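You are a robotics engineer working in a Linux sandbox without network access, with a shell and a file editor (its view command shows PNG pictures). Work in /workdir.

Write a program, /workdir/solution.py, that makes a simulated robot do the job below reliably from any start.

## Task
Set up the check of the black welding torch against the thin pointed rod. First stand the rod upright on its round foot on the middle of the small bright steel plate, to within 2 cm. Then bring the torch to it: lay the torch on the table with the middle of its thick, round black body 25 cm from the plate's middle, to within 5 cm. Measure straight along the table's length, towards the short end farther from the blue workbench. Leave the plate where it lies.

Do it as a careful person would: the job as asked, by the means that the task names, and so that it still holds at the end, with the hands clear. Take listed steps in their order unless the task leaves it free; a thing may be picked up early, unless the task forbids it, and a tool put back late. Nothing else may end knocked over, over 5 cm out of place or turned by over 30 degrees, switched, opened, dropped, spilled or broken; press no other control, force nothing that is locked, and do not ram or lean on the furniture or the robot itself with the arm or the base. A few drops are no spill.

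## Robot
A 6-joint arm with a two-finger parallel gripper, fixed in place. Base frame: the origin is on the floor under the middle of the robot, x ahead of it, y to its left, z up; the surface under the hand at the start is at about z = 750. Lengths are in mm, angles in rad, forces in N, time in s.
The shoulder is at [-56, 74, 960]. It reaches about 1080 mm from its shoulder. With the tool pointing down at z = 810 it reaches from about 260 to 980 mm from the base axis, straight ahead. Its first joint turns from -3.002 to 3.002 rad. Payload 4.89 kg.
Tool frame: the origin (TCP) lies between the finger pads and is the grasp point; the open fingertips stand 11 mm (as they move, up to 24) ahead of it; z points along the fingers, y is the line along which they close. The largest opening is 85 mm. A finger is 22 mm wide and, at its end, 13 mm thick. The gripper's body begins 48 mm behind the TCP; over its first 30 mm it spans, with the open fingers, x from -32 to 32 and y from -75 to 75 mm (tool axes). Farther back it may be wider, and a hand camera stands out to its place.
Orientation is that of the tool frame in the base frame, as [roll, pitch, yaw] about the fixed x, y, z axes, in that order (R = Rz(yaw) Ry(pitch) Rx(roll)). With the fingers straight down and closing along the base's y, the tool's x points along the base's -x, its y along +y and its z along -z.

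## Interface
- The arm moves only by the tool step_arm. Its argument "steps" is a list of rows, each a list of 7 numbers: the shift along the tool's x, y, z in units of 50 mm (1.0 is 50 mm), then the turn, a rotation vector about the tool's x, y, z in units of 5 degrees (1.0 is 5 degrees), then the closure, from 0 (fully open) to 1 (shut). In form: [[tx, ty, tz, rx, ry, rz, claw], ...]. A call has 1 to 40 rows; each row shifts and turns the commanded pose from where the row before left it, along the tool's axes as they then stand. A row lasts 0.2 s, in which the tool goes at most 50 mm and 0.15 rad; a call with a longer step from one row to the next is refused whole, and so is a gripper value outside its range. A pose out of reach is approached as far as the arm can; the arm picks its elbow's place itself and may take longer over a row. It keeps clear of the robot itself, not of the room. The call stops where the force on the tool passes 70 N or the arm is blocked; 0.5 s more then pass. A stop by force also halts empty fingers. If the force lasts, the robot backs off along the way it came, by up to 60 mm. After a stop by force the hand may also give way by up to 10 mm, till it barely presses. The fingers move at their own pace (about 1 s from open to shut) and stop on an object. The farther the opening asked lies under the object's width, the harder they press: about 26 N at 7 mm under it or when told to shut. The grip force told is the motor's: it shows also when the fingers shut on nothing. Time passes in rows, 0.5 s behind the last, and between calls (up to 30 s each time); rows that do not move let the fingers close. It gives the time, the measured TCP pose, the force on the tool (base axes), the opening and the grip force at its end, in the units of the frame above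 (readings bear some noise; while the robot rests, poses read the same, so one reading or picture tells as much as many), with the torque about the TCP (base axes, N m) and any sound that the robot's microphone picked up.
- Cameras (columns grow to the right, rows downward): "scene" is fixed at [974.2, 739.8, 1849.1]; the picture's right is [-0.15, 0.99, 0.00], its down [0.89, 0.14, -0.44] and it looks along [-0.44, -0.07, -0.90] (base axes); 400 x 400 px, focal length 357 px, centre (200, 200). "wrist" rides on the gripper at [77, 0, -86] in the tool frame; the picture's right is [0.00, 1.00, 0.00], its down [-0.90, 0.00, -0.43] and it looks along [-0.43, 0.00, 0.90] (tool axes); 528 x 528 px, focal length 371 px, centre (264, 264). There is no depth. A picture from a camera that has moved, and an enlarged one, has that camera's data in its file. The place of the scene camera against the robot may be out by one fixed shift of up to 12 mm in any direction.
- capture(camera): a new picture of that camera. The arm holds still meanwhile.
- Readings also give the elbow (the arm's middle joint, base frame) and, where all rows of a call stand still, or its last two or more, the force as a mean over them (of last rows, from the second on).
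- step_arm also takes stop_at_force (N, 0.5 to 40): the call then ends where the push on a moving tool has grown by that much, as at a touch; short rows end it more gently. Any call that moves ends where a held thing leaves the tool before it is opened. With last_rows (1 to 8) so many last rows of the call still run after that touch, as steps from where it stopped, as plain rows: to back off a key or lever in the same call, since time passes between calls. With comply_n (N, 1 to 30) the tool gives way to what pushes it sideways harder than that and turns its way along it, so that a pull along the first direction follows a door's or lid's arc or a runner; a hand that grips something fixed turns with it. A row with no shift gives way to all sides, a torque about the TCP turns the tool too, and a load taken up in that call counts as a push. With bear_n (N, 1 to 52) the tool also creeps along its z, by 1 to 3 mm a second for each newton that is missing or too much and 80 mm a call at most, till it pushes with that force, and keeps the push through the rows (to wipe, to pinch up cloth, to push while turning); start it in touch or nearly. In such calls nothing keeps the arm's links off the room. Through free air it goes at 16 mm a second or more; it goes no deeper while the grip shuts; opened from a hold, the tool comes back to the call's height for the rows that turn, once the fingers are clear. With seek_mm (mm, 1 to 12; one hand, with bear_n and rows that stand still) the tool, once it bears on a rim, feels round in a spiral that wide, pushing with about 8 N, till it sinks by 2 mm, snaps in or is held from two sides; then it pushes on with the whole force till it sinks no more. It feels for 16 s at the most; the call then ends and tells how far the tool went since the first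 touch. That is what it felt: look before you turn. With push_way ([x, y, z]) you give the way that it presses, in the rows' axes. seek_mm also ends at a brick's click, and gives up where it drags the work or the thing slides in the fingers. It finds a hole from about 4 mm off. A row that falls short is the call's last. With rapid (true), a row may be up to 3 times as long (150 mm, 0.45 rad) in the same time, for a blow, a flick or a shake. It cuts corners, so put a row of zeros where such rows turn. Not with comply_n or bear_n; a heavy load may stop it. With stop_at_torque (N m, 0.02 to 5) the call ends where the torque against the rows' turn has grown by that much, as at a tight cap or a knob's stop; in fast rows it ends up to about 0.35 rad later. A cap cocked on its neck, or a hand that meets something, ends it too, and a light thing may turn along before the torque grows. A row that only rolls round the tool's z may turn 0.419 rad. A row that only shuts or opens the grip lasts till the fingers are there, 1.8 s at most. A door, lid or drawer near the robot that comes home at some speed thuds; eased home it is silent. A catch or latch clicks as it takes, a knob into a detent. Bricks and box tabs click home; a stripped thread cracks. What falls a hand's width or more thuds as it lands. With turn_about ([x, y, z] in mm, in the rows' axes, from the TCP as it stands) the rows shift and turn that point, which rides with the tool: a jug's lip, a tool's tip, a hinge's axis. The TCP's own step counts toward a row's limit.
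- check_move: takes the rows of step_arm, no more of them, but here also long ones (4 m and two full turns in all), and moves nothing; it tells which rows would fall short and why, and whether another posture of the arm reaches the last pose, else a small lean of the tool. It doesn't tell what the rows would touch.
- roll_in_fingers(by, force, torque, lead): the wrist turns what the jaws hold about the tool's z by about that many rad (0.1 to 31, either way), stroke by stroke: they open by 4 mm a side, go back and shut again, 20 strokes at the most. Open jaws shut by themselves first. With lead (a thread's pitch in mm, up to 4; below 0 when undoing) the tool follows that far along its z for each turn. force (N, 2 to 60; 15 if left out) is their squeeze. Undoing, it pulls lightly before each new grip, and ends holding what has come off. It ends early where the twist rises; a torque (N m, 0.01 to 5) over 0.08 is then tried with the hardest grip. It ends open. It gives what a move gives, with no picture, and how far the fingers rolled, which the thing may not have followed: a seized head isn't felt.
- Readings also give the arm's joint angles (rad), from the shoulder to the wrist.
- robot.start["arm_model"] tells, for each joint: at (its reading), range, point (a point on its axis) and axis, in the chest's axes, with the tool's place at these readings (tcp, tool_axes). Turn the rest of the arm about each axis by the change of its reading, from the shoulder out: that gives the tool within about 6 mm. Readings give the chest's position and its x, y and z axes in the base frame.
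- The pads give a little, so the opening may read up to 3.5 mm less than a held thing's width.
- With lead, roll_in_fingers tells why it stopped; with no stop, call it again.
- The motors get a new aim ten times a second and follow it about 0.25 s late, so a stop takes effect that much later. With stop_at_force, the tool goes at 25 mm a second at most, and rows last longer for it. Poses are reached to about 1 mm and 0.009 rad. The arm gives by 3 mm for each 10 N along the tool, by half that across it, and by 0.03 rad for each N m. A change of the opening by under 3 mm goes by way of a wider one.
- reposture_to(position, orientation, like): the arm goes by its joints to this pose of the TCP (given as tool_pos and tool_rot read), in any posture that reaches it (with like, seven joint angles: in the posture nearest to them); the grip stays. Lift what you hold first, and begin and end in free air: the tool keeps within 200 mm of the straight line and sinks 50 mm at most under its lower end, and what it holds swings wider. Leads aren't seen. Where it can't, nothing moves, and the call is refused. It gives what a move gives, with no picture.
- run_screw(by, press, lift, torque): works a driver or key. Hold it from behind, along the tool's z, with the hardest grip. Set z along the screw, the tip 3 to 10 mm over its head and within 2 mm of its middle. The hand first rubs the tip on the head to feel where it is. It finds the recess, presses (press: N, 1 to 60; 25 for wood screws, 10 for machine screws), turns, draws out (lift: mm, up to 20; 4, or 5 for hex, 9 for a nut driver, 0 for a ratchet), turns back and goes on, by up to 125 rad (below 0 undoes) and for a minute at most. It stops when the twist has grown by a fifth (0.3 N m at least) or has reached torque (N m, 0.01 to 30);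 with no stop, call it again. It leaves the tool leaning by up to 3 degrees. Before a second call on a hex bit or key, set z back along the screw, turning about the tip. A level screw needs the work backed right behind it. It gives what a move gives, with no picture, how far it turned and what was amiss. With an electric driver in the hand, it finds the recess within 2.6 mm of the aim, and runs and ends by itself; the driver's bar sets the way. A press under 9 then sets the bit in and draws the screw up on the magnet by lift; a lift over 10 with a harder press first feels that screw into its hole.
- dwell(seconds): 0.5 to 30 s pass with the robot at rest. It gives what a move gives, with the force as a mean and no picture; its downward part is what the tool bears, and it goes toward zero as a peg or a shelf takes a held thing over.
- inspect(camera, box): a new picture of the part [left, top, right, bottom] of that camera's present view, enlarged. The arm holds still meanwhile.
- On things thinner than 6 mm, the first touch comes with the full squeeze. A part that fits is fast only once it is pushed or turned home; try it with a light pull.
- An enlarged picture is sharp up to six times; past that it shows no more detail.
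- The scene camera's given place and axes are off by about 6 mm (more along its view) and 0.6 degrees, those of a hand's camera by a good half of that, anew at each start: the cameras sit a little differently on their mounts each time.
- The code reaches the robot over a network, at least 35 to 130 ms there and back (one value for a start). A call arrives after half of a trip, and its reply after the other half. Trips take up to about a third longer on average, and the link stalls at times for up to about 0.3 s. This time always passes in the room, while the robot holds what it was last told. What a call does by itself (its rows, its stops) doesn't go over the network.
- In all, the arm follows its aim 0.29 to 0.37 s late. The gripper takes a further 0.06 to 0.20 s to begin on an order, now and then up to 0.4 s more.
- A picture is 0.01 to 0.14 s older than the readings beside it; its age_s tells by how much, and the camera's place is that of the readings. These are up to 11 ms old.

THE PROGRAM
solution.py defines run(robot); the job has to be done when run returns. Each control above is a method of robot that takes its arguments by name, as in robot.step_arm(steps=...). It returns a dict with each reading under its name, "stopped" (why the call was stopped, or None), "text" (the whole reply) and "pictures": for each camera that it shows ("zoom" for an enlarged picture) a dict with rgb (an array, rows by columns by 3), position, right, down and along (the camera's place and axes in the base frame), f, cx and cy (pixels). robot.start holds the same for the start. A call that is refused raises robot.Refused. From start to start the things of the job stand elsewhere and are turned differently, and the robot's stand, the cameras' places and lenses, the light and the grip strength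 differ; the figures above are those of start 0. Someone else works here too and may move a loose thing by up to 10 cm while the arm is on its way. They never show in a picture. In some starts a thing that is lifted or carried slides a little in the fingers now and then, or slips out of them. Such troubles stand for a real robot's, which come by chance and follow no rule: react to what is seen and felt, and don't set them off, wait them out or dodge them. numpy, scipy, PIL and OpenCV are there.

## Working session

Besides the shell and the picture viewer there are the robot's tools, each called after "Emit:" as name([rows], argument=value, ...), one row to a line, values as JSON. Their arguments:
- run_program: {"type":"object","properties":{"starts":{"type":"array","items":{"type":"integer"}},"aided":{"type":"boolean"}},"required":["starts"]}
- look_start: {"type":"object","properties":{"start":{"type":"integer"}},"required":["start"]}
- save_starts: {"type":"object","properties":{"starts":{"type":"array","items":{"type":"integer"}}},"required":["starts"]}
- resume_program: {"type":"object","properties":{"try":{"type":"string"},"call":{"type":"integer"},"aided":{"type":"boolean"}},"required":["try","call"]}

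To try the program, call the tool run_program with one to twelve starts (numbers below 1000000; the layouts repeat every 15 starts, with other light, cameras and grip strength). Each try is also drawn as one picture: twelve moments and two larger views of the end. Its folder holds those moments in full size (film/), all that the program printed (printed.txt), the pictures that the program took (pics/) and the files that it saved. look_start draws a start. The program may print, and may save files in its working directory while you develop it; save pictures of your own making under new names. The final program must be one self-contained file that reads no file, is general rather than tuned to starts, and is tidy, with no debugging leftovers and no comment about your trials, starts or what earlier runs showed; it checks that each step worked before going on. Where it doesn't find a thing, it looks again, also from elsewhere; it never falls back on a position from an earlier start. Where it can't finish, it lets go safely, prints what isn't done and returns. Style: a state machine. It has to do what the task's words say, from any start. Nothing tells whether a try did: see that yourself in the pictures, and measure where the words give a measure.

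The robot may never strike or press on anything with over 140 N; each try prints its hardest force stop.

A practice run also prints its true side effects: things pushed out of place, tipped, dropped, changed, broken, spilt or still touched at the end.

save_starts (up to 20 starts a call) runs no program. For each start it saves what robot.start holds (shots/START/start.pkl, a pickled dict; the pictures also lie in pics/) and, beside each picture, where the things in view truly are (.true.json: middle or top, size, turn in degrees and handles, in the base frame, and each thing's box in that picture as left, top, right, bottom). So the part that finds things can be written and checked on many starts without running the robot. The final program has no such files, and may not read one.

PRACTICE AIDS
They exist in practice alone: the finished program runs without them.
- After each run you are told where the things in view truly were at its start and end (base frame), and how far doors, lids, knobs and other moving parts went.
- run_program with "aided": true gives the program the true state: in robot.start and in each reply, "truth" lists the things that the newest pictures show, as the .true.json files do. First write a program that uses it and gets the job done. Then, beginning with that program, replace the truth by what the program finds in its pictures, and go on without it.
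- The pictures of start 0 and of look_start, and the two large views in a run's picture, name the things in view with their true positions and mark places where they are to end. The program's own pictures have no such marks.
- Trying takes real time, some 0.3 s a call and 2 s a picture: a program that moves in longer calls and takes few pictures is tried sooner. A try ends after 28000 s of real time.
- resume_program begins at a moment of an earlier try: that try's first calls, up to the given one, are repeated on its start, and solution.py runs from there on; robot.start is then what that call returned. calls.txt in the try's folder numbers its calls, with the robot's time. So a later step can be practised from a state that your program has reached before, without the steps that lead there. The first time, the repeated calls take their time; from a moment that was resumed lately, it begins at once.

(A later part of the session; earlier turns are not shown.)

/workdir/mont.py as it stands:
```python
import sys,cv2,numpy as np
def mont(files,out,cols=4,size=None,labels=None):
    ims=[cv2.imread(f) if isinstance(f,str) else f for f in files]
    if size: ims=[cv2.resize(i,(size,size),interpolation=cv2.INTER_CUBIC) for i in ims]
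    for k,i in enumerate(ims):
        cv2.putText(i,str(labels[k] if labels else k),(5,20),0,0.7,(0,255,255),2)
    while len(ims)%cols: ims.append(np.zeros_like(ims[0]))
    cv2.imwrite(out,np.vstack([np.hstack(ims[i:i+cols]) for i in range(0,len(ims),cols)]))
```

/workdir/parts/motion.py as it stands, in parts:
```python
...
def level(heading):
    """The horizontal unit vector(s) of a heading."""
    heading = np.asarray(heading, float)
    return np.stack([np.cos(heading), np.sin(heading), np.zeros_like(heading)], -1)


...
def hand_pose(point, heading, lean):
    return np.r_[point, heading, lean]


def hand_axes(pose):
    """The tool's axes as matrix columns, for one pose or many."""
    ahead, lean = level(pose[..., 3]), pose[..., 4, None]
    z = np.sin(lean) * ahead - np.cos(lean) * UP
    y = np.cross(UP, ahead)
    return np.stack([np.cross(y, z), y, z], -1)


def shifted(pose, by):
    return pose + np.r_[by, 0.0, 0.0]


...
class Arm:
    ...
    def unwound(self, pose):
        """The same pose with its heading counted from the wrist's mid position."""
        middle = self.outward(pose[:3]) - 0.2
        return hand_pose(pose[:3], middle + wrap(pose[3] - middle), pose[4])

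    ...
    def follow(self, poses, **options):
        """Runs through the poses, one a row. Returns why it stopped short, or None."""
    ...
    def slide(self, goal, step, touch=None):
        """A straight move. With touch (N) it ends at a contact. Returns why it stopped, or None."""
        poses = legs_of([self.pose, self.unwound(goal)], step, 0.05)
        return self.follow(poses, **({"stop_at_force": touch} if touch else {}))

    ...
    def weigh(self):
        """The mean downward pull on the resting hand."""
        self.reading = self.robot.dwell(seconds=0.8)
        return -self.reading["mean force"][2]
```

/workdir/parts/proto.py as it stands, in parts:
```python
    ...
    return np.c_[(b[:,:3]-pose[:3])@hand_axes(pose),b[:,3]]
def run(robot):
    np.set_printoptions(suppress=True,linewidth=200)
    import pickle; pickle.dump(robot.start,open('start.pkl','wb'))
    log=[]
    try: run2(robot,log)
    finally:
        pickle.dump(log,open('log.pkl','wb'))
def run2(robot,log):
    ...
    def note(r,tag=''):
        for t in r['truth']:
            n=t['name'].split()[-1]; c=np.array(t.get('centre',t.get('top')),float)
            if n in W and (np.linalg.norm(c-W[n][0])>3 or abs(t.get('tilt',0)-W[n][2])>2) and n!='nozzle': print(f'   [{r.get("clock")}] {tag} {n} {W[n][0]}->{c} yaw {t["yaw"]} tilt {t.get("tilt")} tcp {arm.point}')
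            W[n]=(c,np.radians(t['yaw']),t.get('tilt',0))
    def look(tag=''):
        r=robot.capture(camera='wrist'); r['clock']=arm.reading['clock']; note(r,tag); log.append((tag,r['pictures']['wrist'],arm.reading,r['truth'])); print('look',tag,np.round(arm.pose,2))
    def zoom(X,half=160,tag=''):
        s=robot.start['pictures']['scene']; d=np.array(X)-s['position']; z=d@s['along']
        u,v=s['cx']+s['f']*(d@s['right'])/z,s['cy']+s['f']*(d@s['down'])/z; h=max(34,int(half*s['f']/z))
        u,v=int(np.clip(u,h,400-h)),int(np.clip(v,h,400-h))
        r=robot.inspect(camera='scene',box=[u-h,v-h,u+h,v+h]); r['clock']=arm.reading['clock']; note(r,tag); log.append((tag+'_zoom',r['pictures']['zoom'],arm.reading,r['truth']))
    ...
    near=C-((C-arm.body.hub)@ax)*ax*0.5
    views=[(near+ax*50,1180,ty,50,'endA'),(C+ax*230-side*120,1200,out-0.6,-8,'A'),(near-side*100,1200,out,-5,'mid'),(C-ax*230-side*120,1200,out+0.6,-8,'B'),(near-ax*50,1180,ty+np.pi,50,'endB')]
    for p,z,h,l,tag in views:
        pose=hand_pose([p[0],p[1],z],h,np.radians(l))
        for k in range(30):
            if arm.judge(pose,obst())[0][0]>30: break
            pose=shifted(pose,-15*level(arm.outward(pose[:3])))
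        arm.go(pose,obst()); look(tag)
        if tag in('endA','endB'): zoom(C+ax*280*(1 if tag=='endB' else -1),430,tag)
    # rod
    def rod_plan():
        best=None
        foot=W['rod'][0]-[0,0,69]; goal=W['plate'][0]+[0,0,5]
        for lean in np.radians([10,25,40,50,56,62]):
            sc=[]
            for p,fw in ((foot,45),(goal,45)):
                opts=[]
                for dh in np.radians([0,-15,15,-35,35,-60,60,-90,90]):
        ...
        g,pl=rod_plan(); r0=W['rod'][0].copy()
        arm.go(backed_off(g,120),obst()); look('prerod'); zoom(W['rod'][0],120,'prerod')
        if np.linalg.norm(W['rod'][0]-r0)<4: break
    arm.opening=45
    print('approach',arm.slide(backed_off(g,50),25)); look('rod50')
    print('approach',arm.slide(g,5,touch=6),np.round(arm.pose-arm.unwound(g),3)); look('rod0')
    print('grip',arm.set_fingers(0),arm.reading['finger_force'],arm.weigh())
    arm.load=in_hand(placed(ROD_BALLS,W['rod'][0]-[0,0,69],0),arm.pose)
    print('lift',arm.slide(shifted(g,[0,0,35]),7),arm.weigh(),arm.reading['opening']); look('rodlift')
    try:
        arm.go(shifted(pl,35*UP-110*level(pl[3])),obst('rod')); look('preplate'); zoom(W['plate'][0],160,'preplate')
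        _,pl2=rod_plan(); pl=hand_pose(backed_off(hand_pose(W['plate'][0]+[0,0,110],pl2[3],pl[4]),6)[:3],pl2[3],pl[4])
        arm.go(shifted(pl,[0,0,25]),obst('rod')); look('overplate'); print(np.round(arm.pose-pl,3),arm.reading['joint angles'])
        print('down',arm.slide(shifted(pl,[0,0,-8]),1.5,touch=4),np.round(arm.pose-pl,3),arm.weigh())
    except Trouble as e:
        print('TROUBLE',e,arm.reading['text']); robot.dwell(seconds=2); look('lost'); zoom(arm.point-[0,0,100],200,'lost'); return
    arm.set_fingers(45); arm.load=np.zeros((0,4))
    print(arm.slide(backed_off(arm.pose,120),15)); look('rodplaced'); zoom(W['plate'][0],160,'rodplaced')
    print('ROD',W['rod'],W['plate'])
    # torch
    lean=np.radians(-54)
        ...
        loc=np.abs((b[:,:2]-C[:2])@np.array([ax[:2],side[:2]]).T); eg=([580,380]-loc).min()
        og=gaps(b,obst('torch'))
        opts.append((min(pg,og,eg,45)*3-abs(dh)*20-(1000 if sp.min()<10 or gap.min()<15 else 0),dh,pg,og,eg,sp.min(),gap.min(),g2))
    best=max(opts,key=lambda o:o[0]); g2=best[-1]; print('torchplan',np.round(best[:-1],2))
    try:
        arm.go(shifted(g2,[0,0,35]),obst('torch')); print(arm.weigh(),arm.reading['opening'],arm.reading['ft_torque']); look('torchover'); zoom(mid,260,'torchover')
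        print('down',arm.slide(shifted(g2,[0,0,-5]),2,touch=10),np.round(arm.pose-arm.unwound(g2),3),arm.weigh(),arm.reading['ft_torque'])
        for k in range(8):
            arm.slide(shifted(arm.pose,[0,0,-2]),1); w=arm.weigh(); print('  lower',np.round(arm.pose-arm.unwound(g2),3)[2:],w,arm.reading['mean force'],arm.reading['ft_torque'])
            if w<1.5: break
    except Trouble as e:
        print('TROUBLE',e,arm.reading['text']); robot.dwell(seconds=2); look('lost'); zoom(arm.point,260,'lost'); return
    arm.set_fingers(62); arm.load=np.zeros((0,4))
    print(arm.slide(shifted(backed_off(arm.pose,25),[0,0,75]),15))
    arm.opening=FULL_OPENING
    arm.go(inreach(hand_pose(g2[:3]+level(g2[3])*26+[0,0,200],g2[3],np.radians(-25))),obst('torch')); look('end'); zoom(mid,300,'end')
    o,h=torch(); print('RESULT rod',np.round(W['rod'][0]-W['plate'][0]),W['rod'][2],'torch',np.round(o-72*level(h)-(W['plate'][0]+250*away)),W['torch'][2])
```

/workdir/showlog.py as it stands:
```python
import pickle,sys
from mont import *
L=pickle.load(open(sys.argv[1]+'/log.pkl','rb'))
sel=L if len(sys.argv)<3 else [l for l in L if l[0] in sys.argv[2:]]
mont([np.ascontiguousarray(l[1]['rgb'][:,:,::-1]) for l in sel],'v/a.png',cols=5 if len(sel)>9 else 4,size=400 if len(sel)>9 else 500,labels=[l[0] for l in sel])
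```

View /workdir/v/a.png

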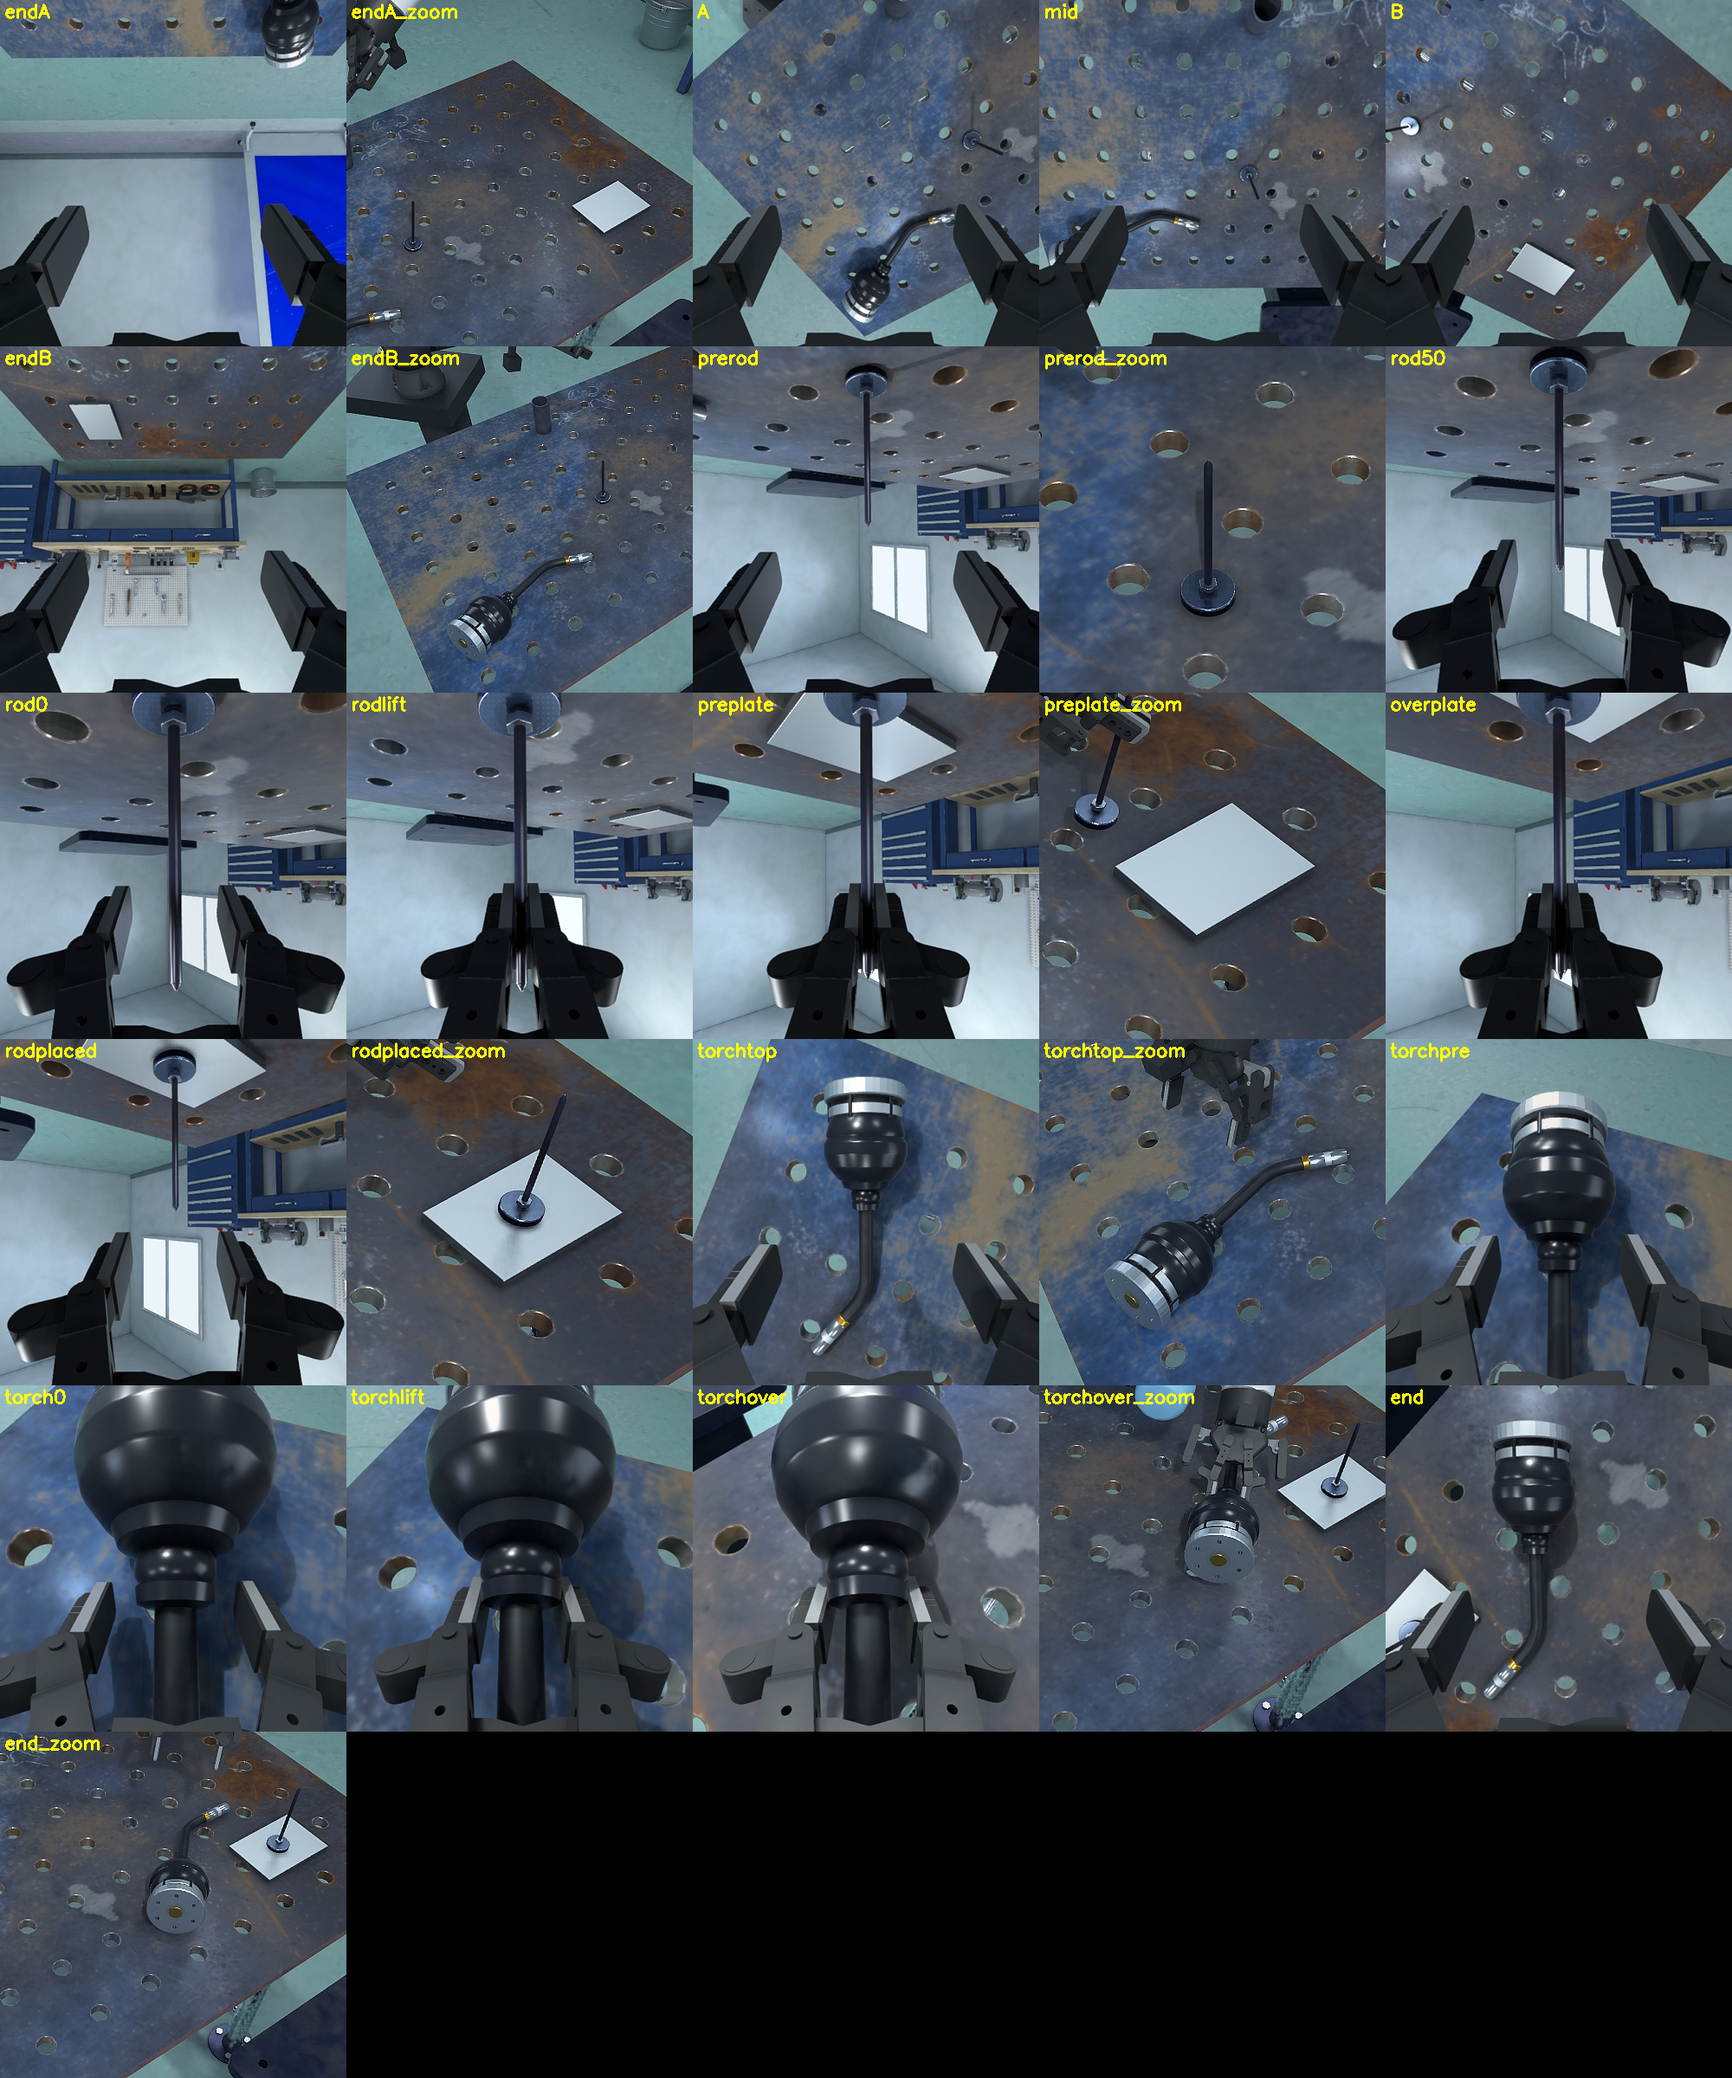

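```bash
cd /workdir && python3 - <<'E'
s=open('parts/proto.py').read()
s=s.replace("""        if tag in('endA','endB'): zoom(C+ax*280*(1 if tag=='endB' else -1),430,tag)
""","""        if tag!='mid': zoom(C+ax*270*(1 if tag in('endB','B') else -1),450,tag)
""")
s=s.replace("""    print('lift',arm.slide(shifted(g,[0,0,35]),7),arm.weigh(),arm.reading['opening']); look('rodlift')
""","""    foot=W['rod'][0]-[0,0,69]; rim=foot+20*level(g[3]); yax=hand_axes(g)[:,1]
    def tipped(a): return hand_pose(rim+Rotation.from_rotvec(a*yax).apply(g[:3]-rim),g[3],g[4]-a)
    poses=[tipped(a) for a in np.radians([1,2,3,4,5,6,7])]
    print('peel',arm.follow(np.array(poses)),arm.weigh())
    print('lift',arm.slide(shifted(g,[0,0,35]),5),arm.weigh(),arm.reading['opening']); look('rodlift'); zoom(arm.point-[0,0,50],130,'rodlift')
""")
s=s.replace("look('overplate');","look('overplate'); zoom(W['plate'][0]+[0,0,50],130,'overplate');")
s=s.replace("; print('look',tag,np.round(arm.pose,2))","")
s=s.replace("print(np.round(arm.pose-pl,3),arm.reading['joint angles'])","pass")
s=s.replace("""; print('  lower',np.round(arm.pose-arm.unwound(g2),3)[2:],w,arm.reading['mean force'],arm.reading['ft_torque'])""","")
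s=s.replace("""print(f'   [{r.get("clock")}] {tag} {n} {W[n][0]}->{c} yaw {t["yaw"]} tilt {t.get("tilt")} tcp {arm.point}')""","""print(f'   [{r.get("clock")}] {tag} {n} {W[n][0]}->{c} yaw {t["yaw"]} tilt {t.get("tilt")} tcp {arm.point}')""")
s=s.replace("""def run(robot):
    np.set_printoptions(suppress=True,linewidth=200)
    import pickle;""","""OUT=[]
import builtins
def print(*a): OUT.append(' '.join(str(x) for x in a))
def run(robot):
    np.set_printoptions(suppress=True,linewidth=200)
    import pickle;""")
s=s.replace("""        pickle.dump(log,open('log.pkl','wb'))""","""        pickle.dump(log,open('log.pkl','wb')); open('out.txt','w').write('\\n'.join(OUT)); builtins.print(OUT[-1][:200])""")
open('parts/proto.py','w').write(s)
E
cat parts/motion.py parts/proto.py > solution.py; python3 -c "import solution"
```

```text
(no output)
```

Emit:
run_program(starts=[9,10,11,12,13,14,15,16], aided=true)

```text
start 9: the program ran to its end; ended at 91 s after 68 calls; force stops 0; side effects: none; picture: runs/014_start9/film.png
truly, at the start (base frame, mm): thin pointed rod middle [384.0, 759.0, 819.0], turned 77.0 degrees; bright test plate middle [248.0, 984.0, 755.0], turned -45.0 degrees; welding torch middle [660.0, 569.0, 789.0], turned 26.0 degrees; welding table top top [247.0, 672.0, 750.0], turned -45.0 degrees; tube offcut middle [140.0, 352.0, 800.0], turned -45.0 degrees; gas nozzle middle [518.0, 647.0, 761.0], turned 26.0 degrees
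truly, at the end (base frame, mm): thin pointed rod middle [248.0, 983.0, 829.0], turned 90.0 degrees; bright test plate middle [248.0, 983.0, 755.0], turned -45.0 degrees; welding torch middle [337.0, 830.0, 796.0], turned 41.0 degrees; welding table top top [247.0, 672.0, 750.0], turned -45.0 degrees; gas nozzle middle [180.0, 869.0, 767.0], turned 41.0 degrees
RESULT rod [ 0.  0. 74.] 0 torch [ -9. -22.  -5.] 82

start 10: the program ran to its end; ended at 92 s after 68 calls; force stops 0; side effects: none; picture: runs/014_start10/film.png
truly, at the start (base frame, mm): thin pointed rod middle [528.0, 407.0, 819.0], turned -18.0 degrees; bright test plate middle [218.0, 743.0, 755.0], turned -45.0 degrees; welding torch middle [695.0, 534.0, 789.0], turned 26.0 degrees; welding table top top [283.0, 636.0, 750.0], turned -45.0 degrees; tube offcut middle [250.0, 287.0, 800.0], turned -45.0 degrees
truly, at the end (base frame, mm): thin pointed rod middle [218.0, 747.0, 829.0], turned 24.0 degrees; bright test plate middle [218.0, 743.0, 755.0], turned -45.0 degrees; welding torch middle [307.0, 604.0, 789.0], turned 47.0 degrees; welding table top top [283.0, 636.0, 750.0], turned -45.0 degrees; gas nozzle middle [146.0, 628.0, 761.0], turned 47.0 degrees; tube offcut middle [250.0, 287.0, 800.0], turned -45.0 degrees
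RESULT rod [ 0.  4. 74.] 0 torch [-5.  0. -5.] 92

start 11: the program ran to its end; ended at 96 s after 68 calls; force stops 0; side effects: none; picture: runs/014_start11/film.png
truly, at the start (base frame, mm): thin pointed rod middle [274.0, 510.0, 819.0], turned 68.0 degrees; bright test plate middle [97.0, 906.0, 755.0], turned -45.0 degrees; welding torch middle [730.0, 498.0, 789.0], turned 26.0 degrees; welding table top top [318.0, 601.0, 750.0], turned -45.0 degrees; tube offcut middle [256.0, 327.0, 800.0], turned -45.0 degrees
truly, at the end (base frame, mm): thin pointed rod middle [96.0, 906.0, 829.0], turned 89.0 degrees; bright test plate middle [97.0, 905.0, 755.0], turned -45.0 degrees; welding torch middle [186.0, 769.0, 789.0], turned 48.0 degrees; welding table top top [318.0, 601.0, 750.0], turned -45.0 degrees; gas nozzle middle [25.0, 789.0, 761.0], turned 48.0 degrees
RESULT rod [-1.  1. 74.] 0 torch [-4.  5. -5.] 92

start 12: the program ran to its end; ended at 99 s after 68 calls; force stops 0; side effects: none; picture: runs/014_start12/film.png
truly, at the start (base frame, mm): thin pointed rod middle [533.0, 16.0, 819.0], turned -62.0 degrees; bright test plate middle [788.0, 465.0, 755.0], turned -90.0 degrees; welding torch middle [819.0, -64.0, 789.0], turned -19.0 degrees; welding table top top [600.0, 300.0, 750.0], turned -90.0 degrees; gas nozzle middle [774.0, 91.0, 761.0], turned -19.0 degrees; tube offcut middle [240.0, 150.0, 800.0], turned -90.0 degrees
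truly, at the end (base frame, mm): thin pointed rod middle [789.0, 466.0, 829.0], turned -34.0 degrees; bright test plate middle [788.0, 465.0, 755.0], turned -90.0 degrees; welding torch middle [752.0, 304.0, 789.0], turned 2.0 degrees; welding table top top [600.0, 300.0, 750.0], turned -90.0 degrees; gas nozzle middle [656.0, 434.0, 761.0], turned 2.0 degrees
RESULT rod [ 1.  1. 74.] 2 torch [-4.  4. -5.] 92

start 13: the program ran to its end; ended at 92 s after 68 calls; force stops 0; side effects: none; picture: runs/014_start13/film.png
truly, at the start (base frame, mm): thin pointed rod middle [301.0, 694.0, 819.0], turned -85.0 degrees; bright test plate middle [194.0, 853.0, 755.0], turned -45.0 degrees; welding torch middle [660.0, 569.0, 789.0], turned 26.0 degrees; welding table top top [247.0, 672.0, 750.0], turned -45.0 degrees
truly, at the end (base frame, mm): thin pointed rod middle [194.0, 855.0, 829.0], turned -90.0 degrees; bright test plate middle [194.0, 851.0, 755.0], turned -45.0 degrees; welding torch middle [283.0, 713.0, 789.0], turned 47.0 degrees; welding table top top [247.0, 672.0, 750.0], turned -45.0 degrees; gas nozzle middle [123.0, 736.0, 761.0], turned 47.0 degrees; tube offcut middle [125.0, 412.0, 800.0], turned -45.0 degrees
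RESULT rod [ 0.  4. 74.] 1 torch [-5.  1. -5.] 92

start 14: the program ran to its end; ended at 92 s after 66 calls; force stops 0; side effects: none; picture: runs/014_start14/film.png
truly, at the start (base frame, mm): thin pointed rod middle [336.0, 606.0, 819.0], turned -148.0 degrees; bright test plate middle [179.0, 989.0, 755.0], turned -45.0 degrees; welding torch middle [695.0, 534.0, 789.0], turned 26.0 degrees; welding table top top [283.0, 637.0, 750.0], turned -45.0 degrees; tube offcut middle [245.0, 386.0, 800.0], turned -45.0 degrees; gas nozzle middle [553.0, 612.0, 761.0], turned 26.0 degrees
truly, at the end (base frame, mm): thin pointed rod middle [178.0, 990.0, 829.0], turned 167.0 degrees; bright test plate middle [178.0, 989.0, 755.0], turned -45.0 degrees; welding torch middle [268.0, 853.0, 789.0], turned 46.0 degrees; welding table top top [283.0, 637.0, 750.0], turned -45.0 degrees; gas nozzle middle [108.0, 878.0, 761.0], turned 46.0 degrees
RESULT rod [ 0.  1. 74.] 0 torch [-4.  2. -5.] 92

start 15: the program ran to its end; ended at 95 s after 68 calls; force stops 0; side effects: none; picture: runs/014_start15/film.png
truly, at the start (base frame, mm): thin pointed rod middle [390.0, 683.0, 819.0], turned -45.0 degrees; bright test plate middle [209.0, 1025.0, 755.0], turned -45.0 degrees; welding torch middle [695.0, 604.0, 789.0], turned 26.0 degrees; welding table top top [283.0, 707.0, 750.0], turned -45.0 degrees; tube offcut middle [223.0, 435.0, 800.0], turned -45.0 degrees
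truly, at the end (base frame, mm): thin pointed rod middle [208.0, 1022.0, 829.0], turned -57.0 degrees; bright test plate middle [209.0, 1025.0, 755.0], turned -45.0 degrees; welding torch middle [300.0, 884.0, 789.0], turned 47.0 degrees; welding table top top [283.0, 707.0, 750.0], turned -45.0 degrees; gas nozzle middle [140.0, 908.0, 761.0], turned 47.0 degrees
RESULT rod [-1. -3. 74.] 0 torch [-3. -2. -5.] 92

start 16: the program ran to its end; ended at 98 s after 68 calls; force stops 0; side effects: none; picture: runs/014_start16/film.png
truly, at the start (base frame, mm): thin pointed rod middle [667.0, 295.0, 819.0], turned -29.0 degrees; bright test plate middle [535.0, 610.0, 755.0], turned -90.0 degrees; welding torch middle [869.0, -114.0, 789.0], turned -19.0 degrees; welding table top top [650.0, 250.0, 750.0], turned -90.0 degrees; gas nozzle middle [824.0, 41.0, 761.0], turned -19.0 degrees; tube offcut middle [332.0, 100.0, 800.0], turned -90.0 degrees
truly, at the end (base frame, mm): thin pointed rod middle [535.0, 613.0, 829.0], turned -1.0 degrees; bright test plate middle [534.0, 608.0, 755.0], turned -90.0 degrees; welding torch middle [500.0, 448.0, 789.0], turned 2.0 degrees; welding table top top [650.0, 250.0, 750.0], turned -90.0 degrees; gas nozzle middle [404.0, 578.0, 761.0], turned 2.0 degrees; tube offcut middle [332.0, 100.0, 800.0], turned -90.0 degrees
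RESULT rod [ 1.  5. 74.] 1 torch [-2.  5. -5.] 92
```

```bash
cd /workdir && for s in 9 12 16; do echo == $s; cat runs/014_start$s/out.txt; echo; done; python3 showlog.py runs/014_start9 torchtop torchpre torch0 torchlift torchover torchover_zoom end end_zoom
```

```text
== 9
rodplan [(265, 50, array([381.92, 754.13, 857.82,   1.17,   1.08])), (87, 80, array([247.01, 978.8 , 867.82,   1.38,   1.08]))]
rodplan [(265, 50, array([381.92, 754.13, 857.82,   1.17,   1.08])), (87, 80, array([247.01, 978.8 , 867.82,   1.38,   1.08]))]
approach None
approach None [-0.92   0.072  1.283 -0.003 -0.002]
grip 5.8 42.5 0.08
peel None -4.05
lift None 1.04 5.8
   [32.2] rodlift rod [384. 759. 819.]->[384. 759. 851.] yaw 78.0 tilt 0 tcp [381.4 754.6 891.8]
   [35.3] preplate rod [384. 759. 851.]->[227. 876. 861.] yaw 90.0 tilt 0 tcp [226.2 871.1 901.2]
rodplan [(201, 59, array([226.01, 870.8 , 899.82,   1.38,   1.08])), (87, 27, array([247.01, 978.8 , 867.82,   1.38,   1.08]))]
   [37.6] overplate rod [227. 876. 861.]->[249. 983. 853.] yaw 90.0 tilt 0 tcp [247.2 977.6 893.6]
down stopped in row 18: the force on the tool changed by as much as was asked; the commanded pose now lies on the row's line, as far along as the tool got [-0.405 -1.097  1.083 -0.001 -0.003] 0.66
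None
   [47.2] rodplaced rod [249. 983. 853.]->[248. 983. 829.] yaw 90.0 tilt 0 tcp [227.1 874.  926.4]
ROD (array([248., 983., 829.]), np.float64(1.5707963267948966), 0) (array([248., 983., 755.]), np.float64(-0.7853981633974483), 0)
approach None [ 0.89  -0.344 -0.5    0.001 -0.004]
grip 36.1 45.0 -0.55
lift None 12.82 36.1 [0.3, 0.68, 0.0]
   [64.8] torchlift torch [660. 569. 789.]->[660. 570. 825.] yaw 25.0 tilt 88 tcp [654.5 534.1 815.2]
torchplan [128.02   0.35  65.21  97.67 121.69  92.54  33.42]
12.91 35.1 [0.0, 0.81, -0.01]
   [72.6] torchover torch [660. 570. 825.]->[344. 846. 824.] yaw 46.0 tilt 91 tcp [349.2 810.9 817.2]
down stopped in row 20: the force on the tool changed by as much as was asked; the commanded pose now lies on the row's line, as far along as the tool got [-0.861 -0.203  5.9    0.005 -0.025] 5.95 [0.05, 0.22, 0.17]
None
   [90.8] end torch [344. 846. 824.]->[337. 830. 796.] yaw 41.0 tilt 82 tcp [323.9 810.9 981.8]
RESULT rod [ 0.  0. 74.] 0 torch [ -9. -22.  -5.] 82
== 12
rodplan [(537, 84, array([530.47,  15.91, 860.44,   0.03,   0.44])), (146, 118, array([785.86, 463.63, 870.44,   0.57,   0.44]))]
rodplan [(537, 84, array([530.47,  15.91, 860.44,   0.03,   0.44])), (146, 118, array([785.86, 463.63, 870.44,   0.57,   0.44]))]
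approach None
approach None [-0.766  0.486 -0.238 -0.001  0.004]
grip 5.9 39.1 -0.0
peel None 0.91
lift None 0.84 5.9
   [37.9] rodlift rod [533.  16. 819.]->[533.  16. 853.] yaw -64.0 tilt 2 tcp [529.5  15.7 894.9]
   [43.5] preplate rod [533.  16. 853.]->[695. 406. 864.] yaw -34.0 tilt 2 tcp [692.4 404.6 905.3]
rodplan [(343, 80, array([690.54, 403.15, 902.82,   0.57,   1.08])), (227, 45, array([783.54, 462.15, 867.82,   0.57,   1.08]))]
   [46.0] overplate rod [695. 406. 864.]->[788. 465. 854.] yaw -34.0 tilt 2 tcp [785.1 463.5 895. ]
down stopped in row 18: the force on the tool changed by as much as was asked; the commanded pose now lies on the row's line, as far along as the tool got [ 0.637  0.365  0.062 -0.    -0.003] 0.15
None
   [56.0] rodplaced rod [788. 465. 854.]->[789. 466. 829.] yaw -34.0 tilt 2 tcp [744.4 437.  978.9]
ROD (array([789., 466., 829.]), np.float64(-0.5934119456780721), 2) (array([788., 465., 755.]), np.float64(-1.5707963267948966), 0)
approach None [ 1.478 -2.652 -0.1    0.002 -0.001]
grip 36.1 39.3 -0.37
lift None 13.03 36.1 [0.66, 0.3, -0.01]
   [74.2] torchlift torch [819. -64. 789.]->[817. -62. 826.] yaw -20.0 tilt 87 tcp [789.1 -84.  816.1]
torchplan [128.02   0.35  65.21  98.75 154.31 229.93  33.42]
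12.8 36.1 [0.52, 0.52, 0.04]
   [80.7] torchover torch [817. -62. 826.]->[755. 302. 823.] yaw 0.0 tilt 88 tcp [736.3 271.3 813.2]
down stopped in row 18: the force on the tool changed by as much as was asked; the commanded pose now lies on the row's line, as far along as the tool got [-0.951 -0.812  5.2    0.003 -0.016] 8.45 [0.16, 0.24, 0.06]
None
   [98.2] end torch [755. 302. 823.]->[752. 304. 789.] yaw 2.0 tilt 92 tcp [719.5 289.9 981.4]
RESULT rod [ 1.  1. 74.] 2 torch [-4.  4. -5.] 92
== 16
rodplan [(261, 108, array([666.06, 294.54, 860.91,   0.45,   0.17])), (166, 118, array([534.36, 609.18, 870.91,   0.91,   0.17]))]
rodplan [(261, 108, array([666.06, 294.54, 860.91,   0.45,   0.17])), (166, 118, array([534.36, 609.18, 870.91,   0.91,   0.17]))]
approach None
approach None [ 1.637  2.155  0.991 -0.006 -0.002]
grip 5.9 31.3 -0.04
peel None -0.35
lift None 1.01 5.9
   [35.3] rodlift rod [667. 295. 819.]->[664. 292. 853.] yaw -28.0 tilt 4 tcp [664.4 292.3 896. ]
   [39.6] preplate rod [664. 292. 853.]->[467. 524. 862.] yaw -2.0 tilt 4 tcp [466.6 524.3 905.3]
rodplan [(433, 85, array([463.95, 520.07, 901.36,   0.91,   0.98])), (318, 52, array([531.94, 606.08, 868.36,   0.91,   0.98]))]
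   [41.9] overplate rod [467. 524. 862.]->[534. 606. 854.] yaw -2.0 tilt 4 tcp [533.7 606.1 897.6]
down stopped in row 19: the force on the tool changed by as much as was asked; the commanded pose now lies on the row's line, as far along as the tool got [-0.06   2.422  1.391  0.004 -0.002] 0.8
None
   [51.5] rodplaced rod [534. 606. 854.]->[535. 613. 829.] yaw -1.0 tilt 1 tcp [520.  595.5 990.4]
ROD (array([535., 613., 829.]), np.float64(-0.017453292519943295), 1) (array([534., 608., 755.]), np.float64(-1.5707963267948966), 0)
approach None [ 0.278  0.848  1.8   -0.    -0.001]
grip 36.1 33.1 -0.24
lift None 12.65 36.1 [0.69, 0.31, -0.03]
   [69.8] torchlift torch [ 869. -114.  789.]->[ 867. -117.  824.] yaw -20.0 tilt 87 tcp [ 837.8 -136.4  815.5]
torchplan [128.02   0.35  65.21  99.18 137.23 282.51  33.42]
12.7 36.1 [0.57, 0.57, 0.0]
   [79.3] torchover torch [ 867. -117.  824.]->[506. 443. 823.] yaw 0.0 tilt 87 tcp [485.  414.3 814.8]
down stopped in row 18: the force on the tool changed by as much as was asked; the commanded pose now lies on the row's line, as far along as the tool got [ 0.349  1.088  7.7   -0.001 -0.016] 8.11 [0.34, 0.34, -0.04]
None
   [97.4] end torch [506. 443. 823.]->[500. 448. 789.] yaw 2.0 tilt 92 tcp [467.6 431.4 979.9]
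RESULT rod [ 1.  5. 74.] 1 torch [-2.  5. -5.] 92
```

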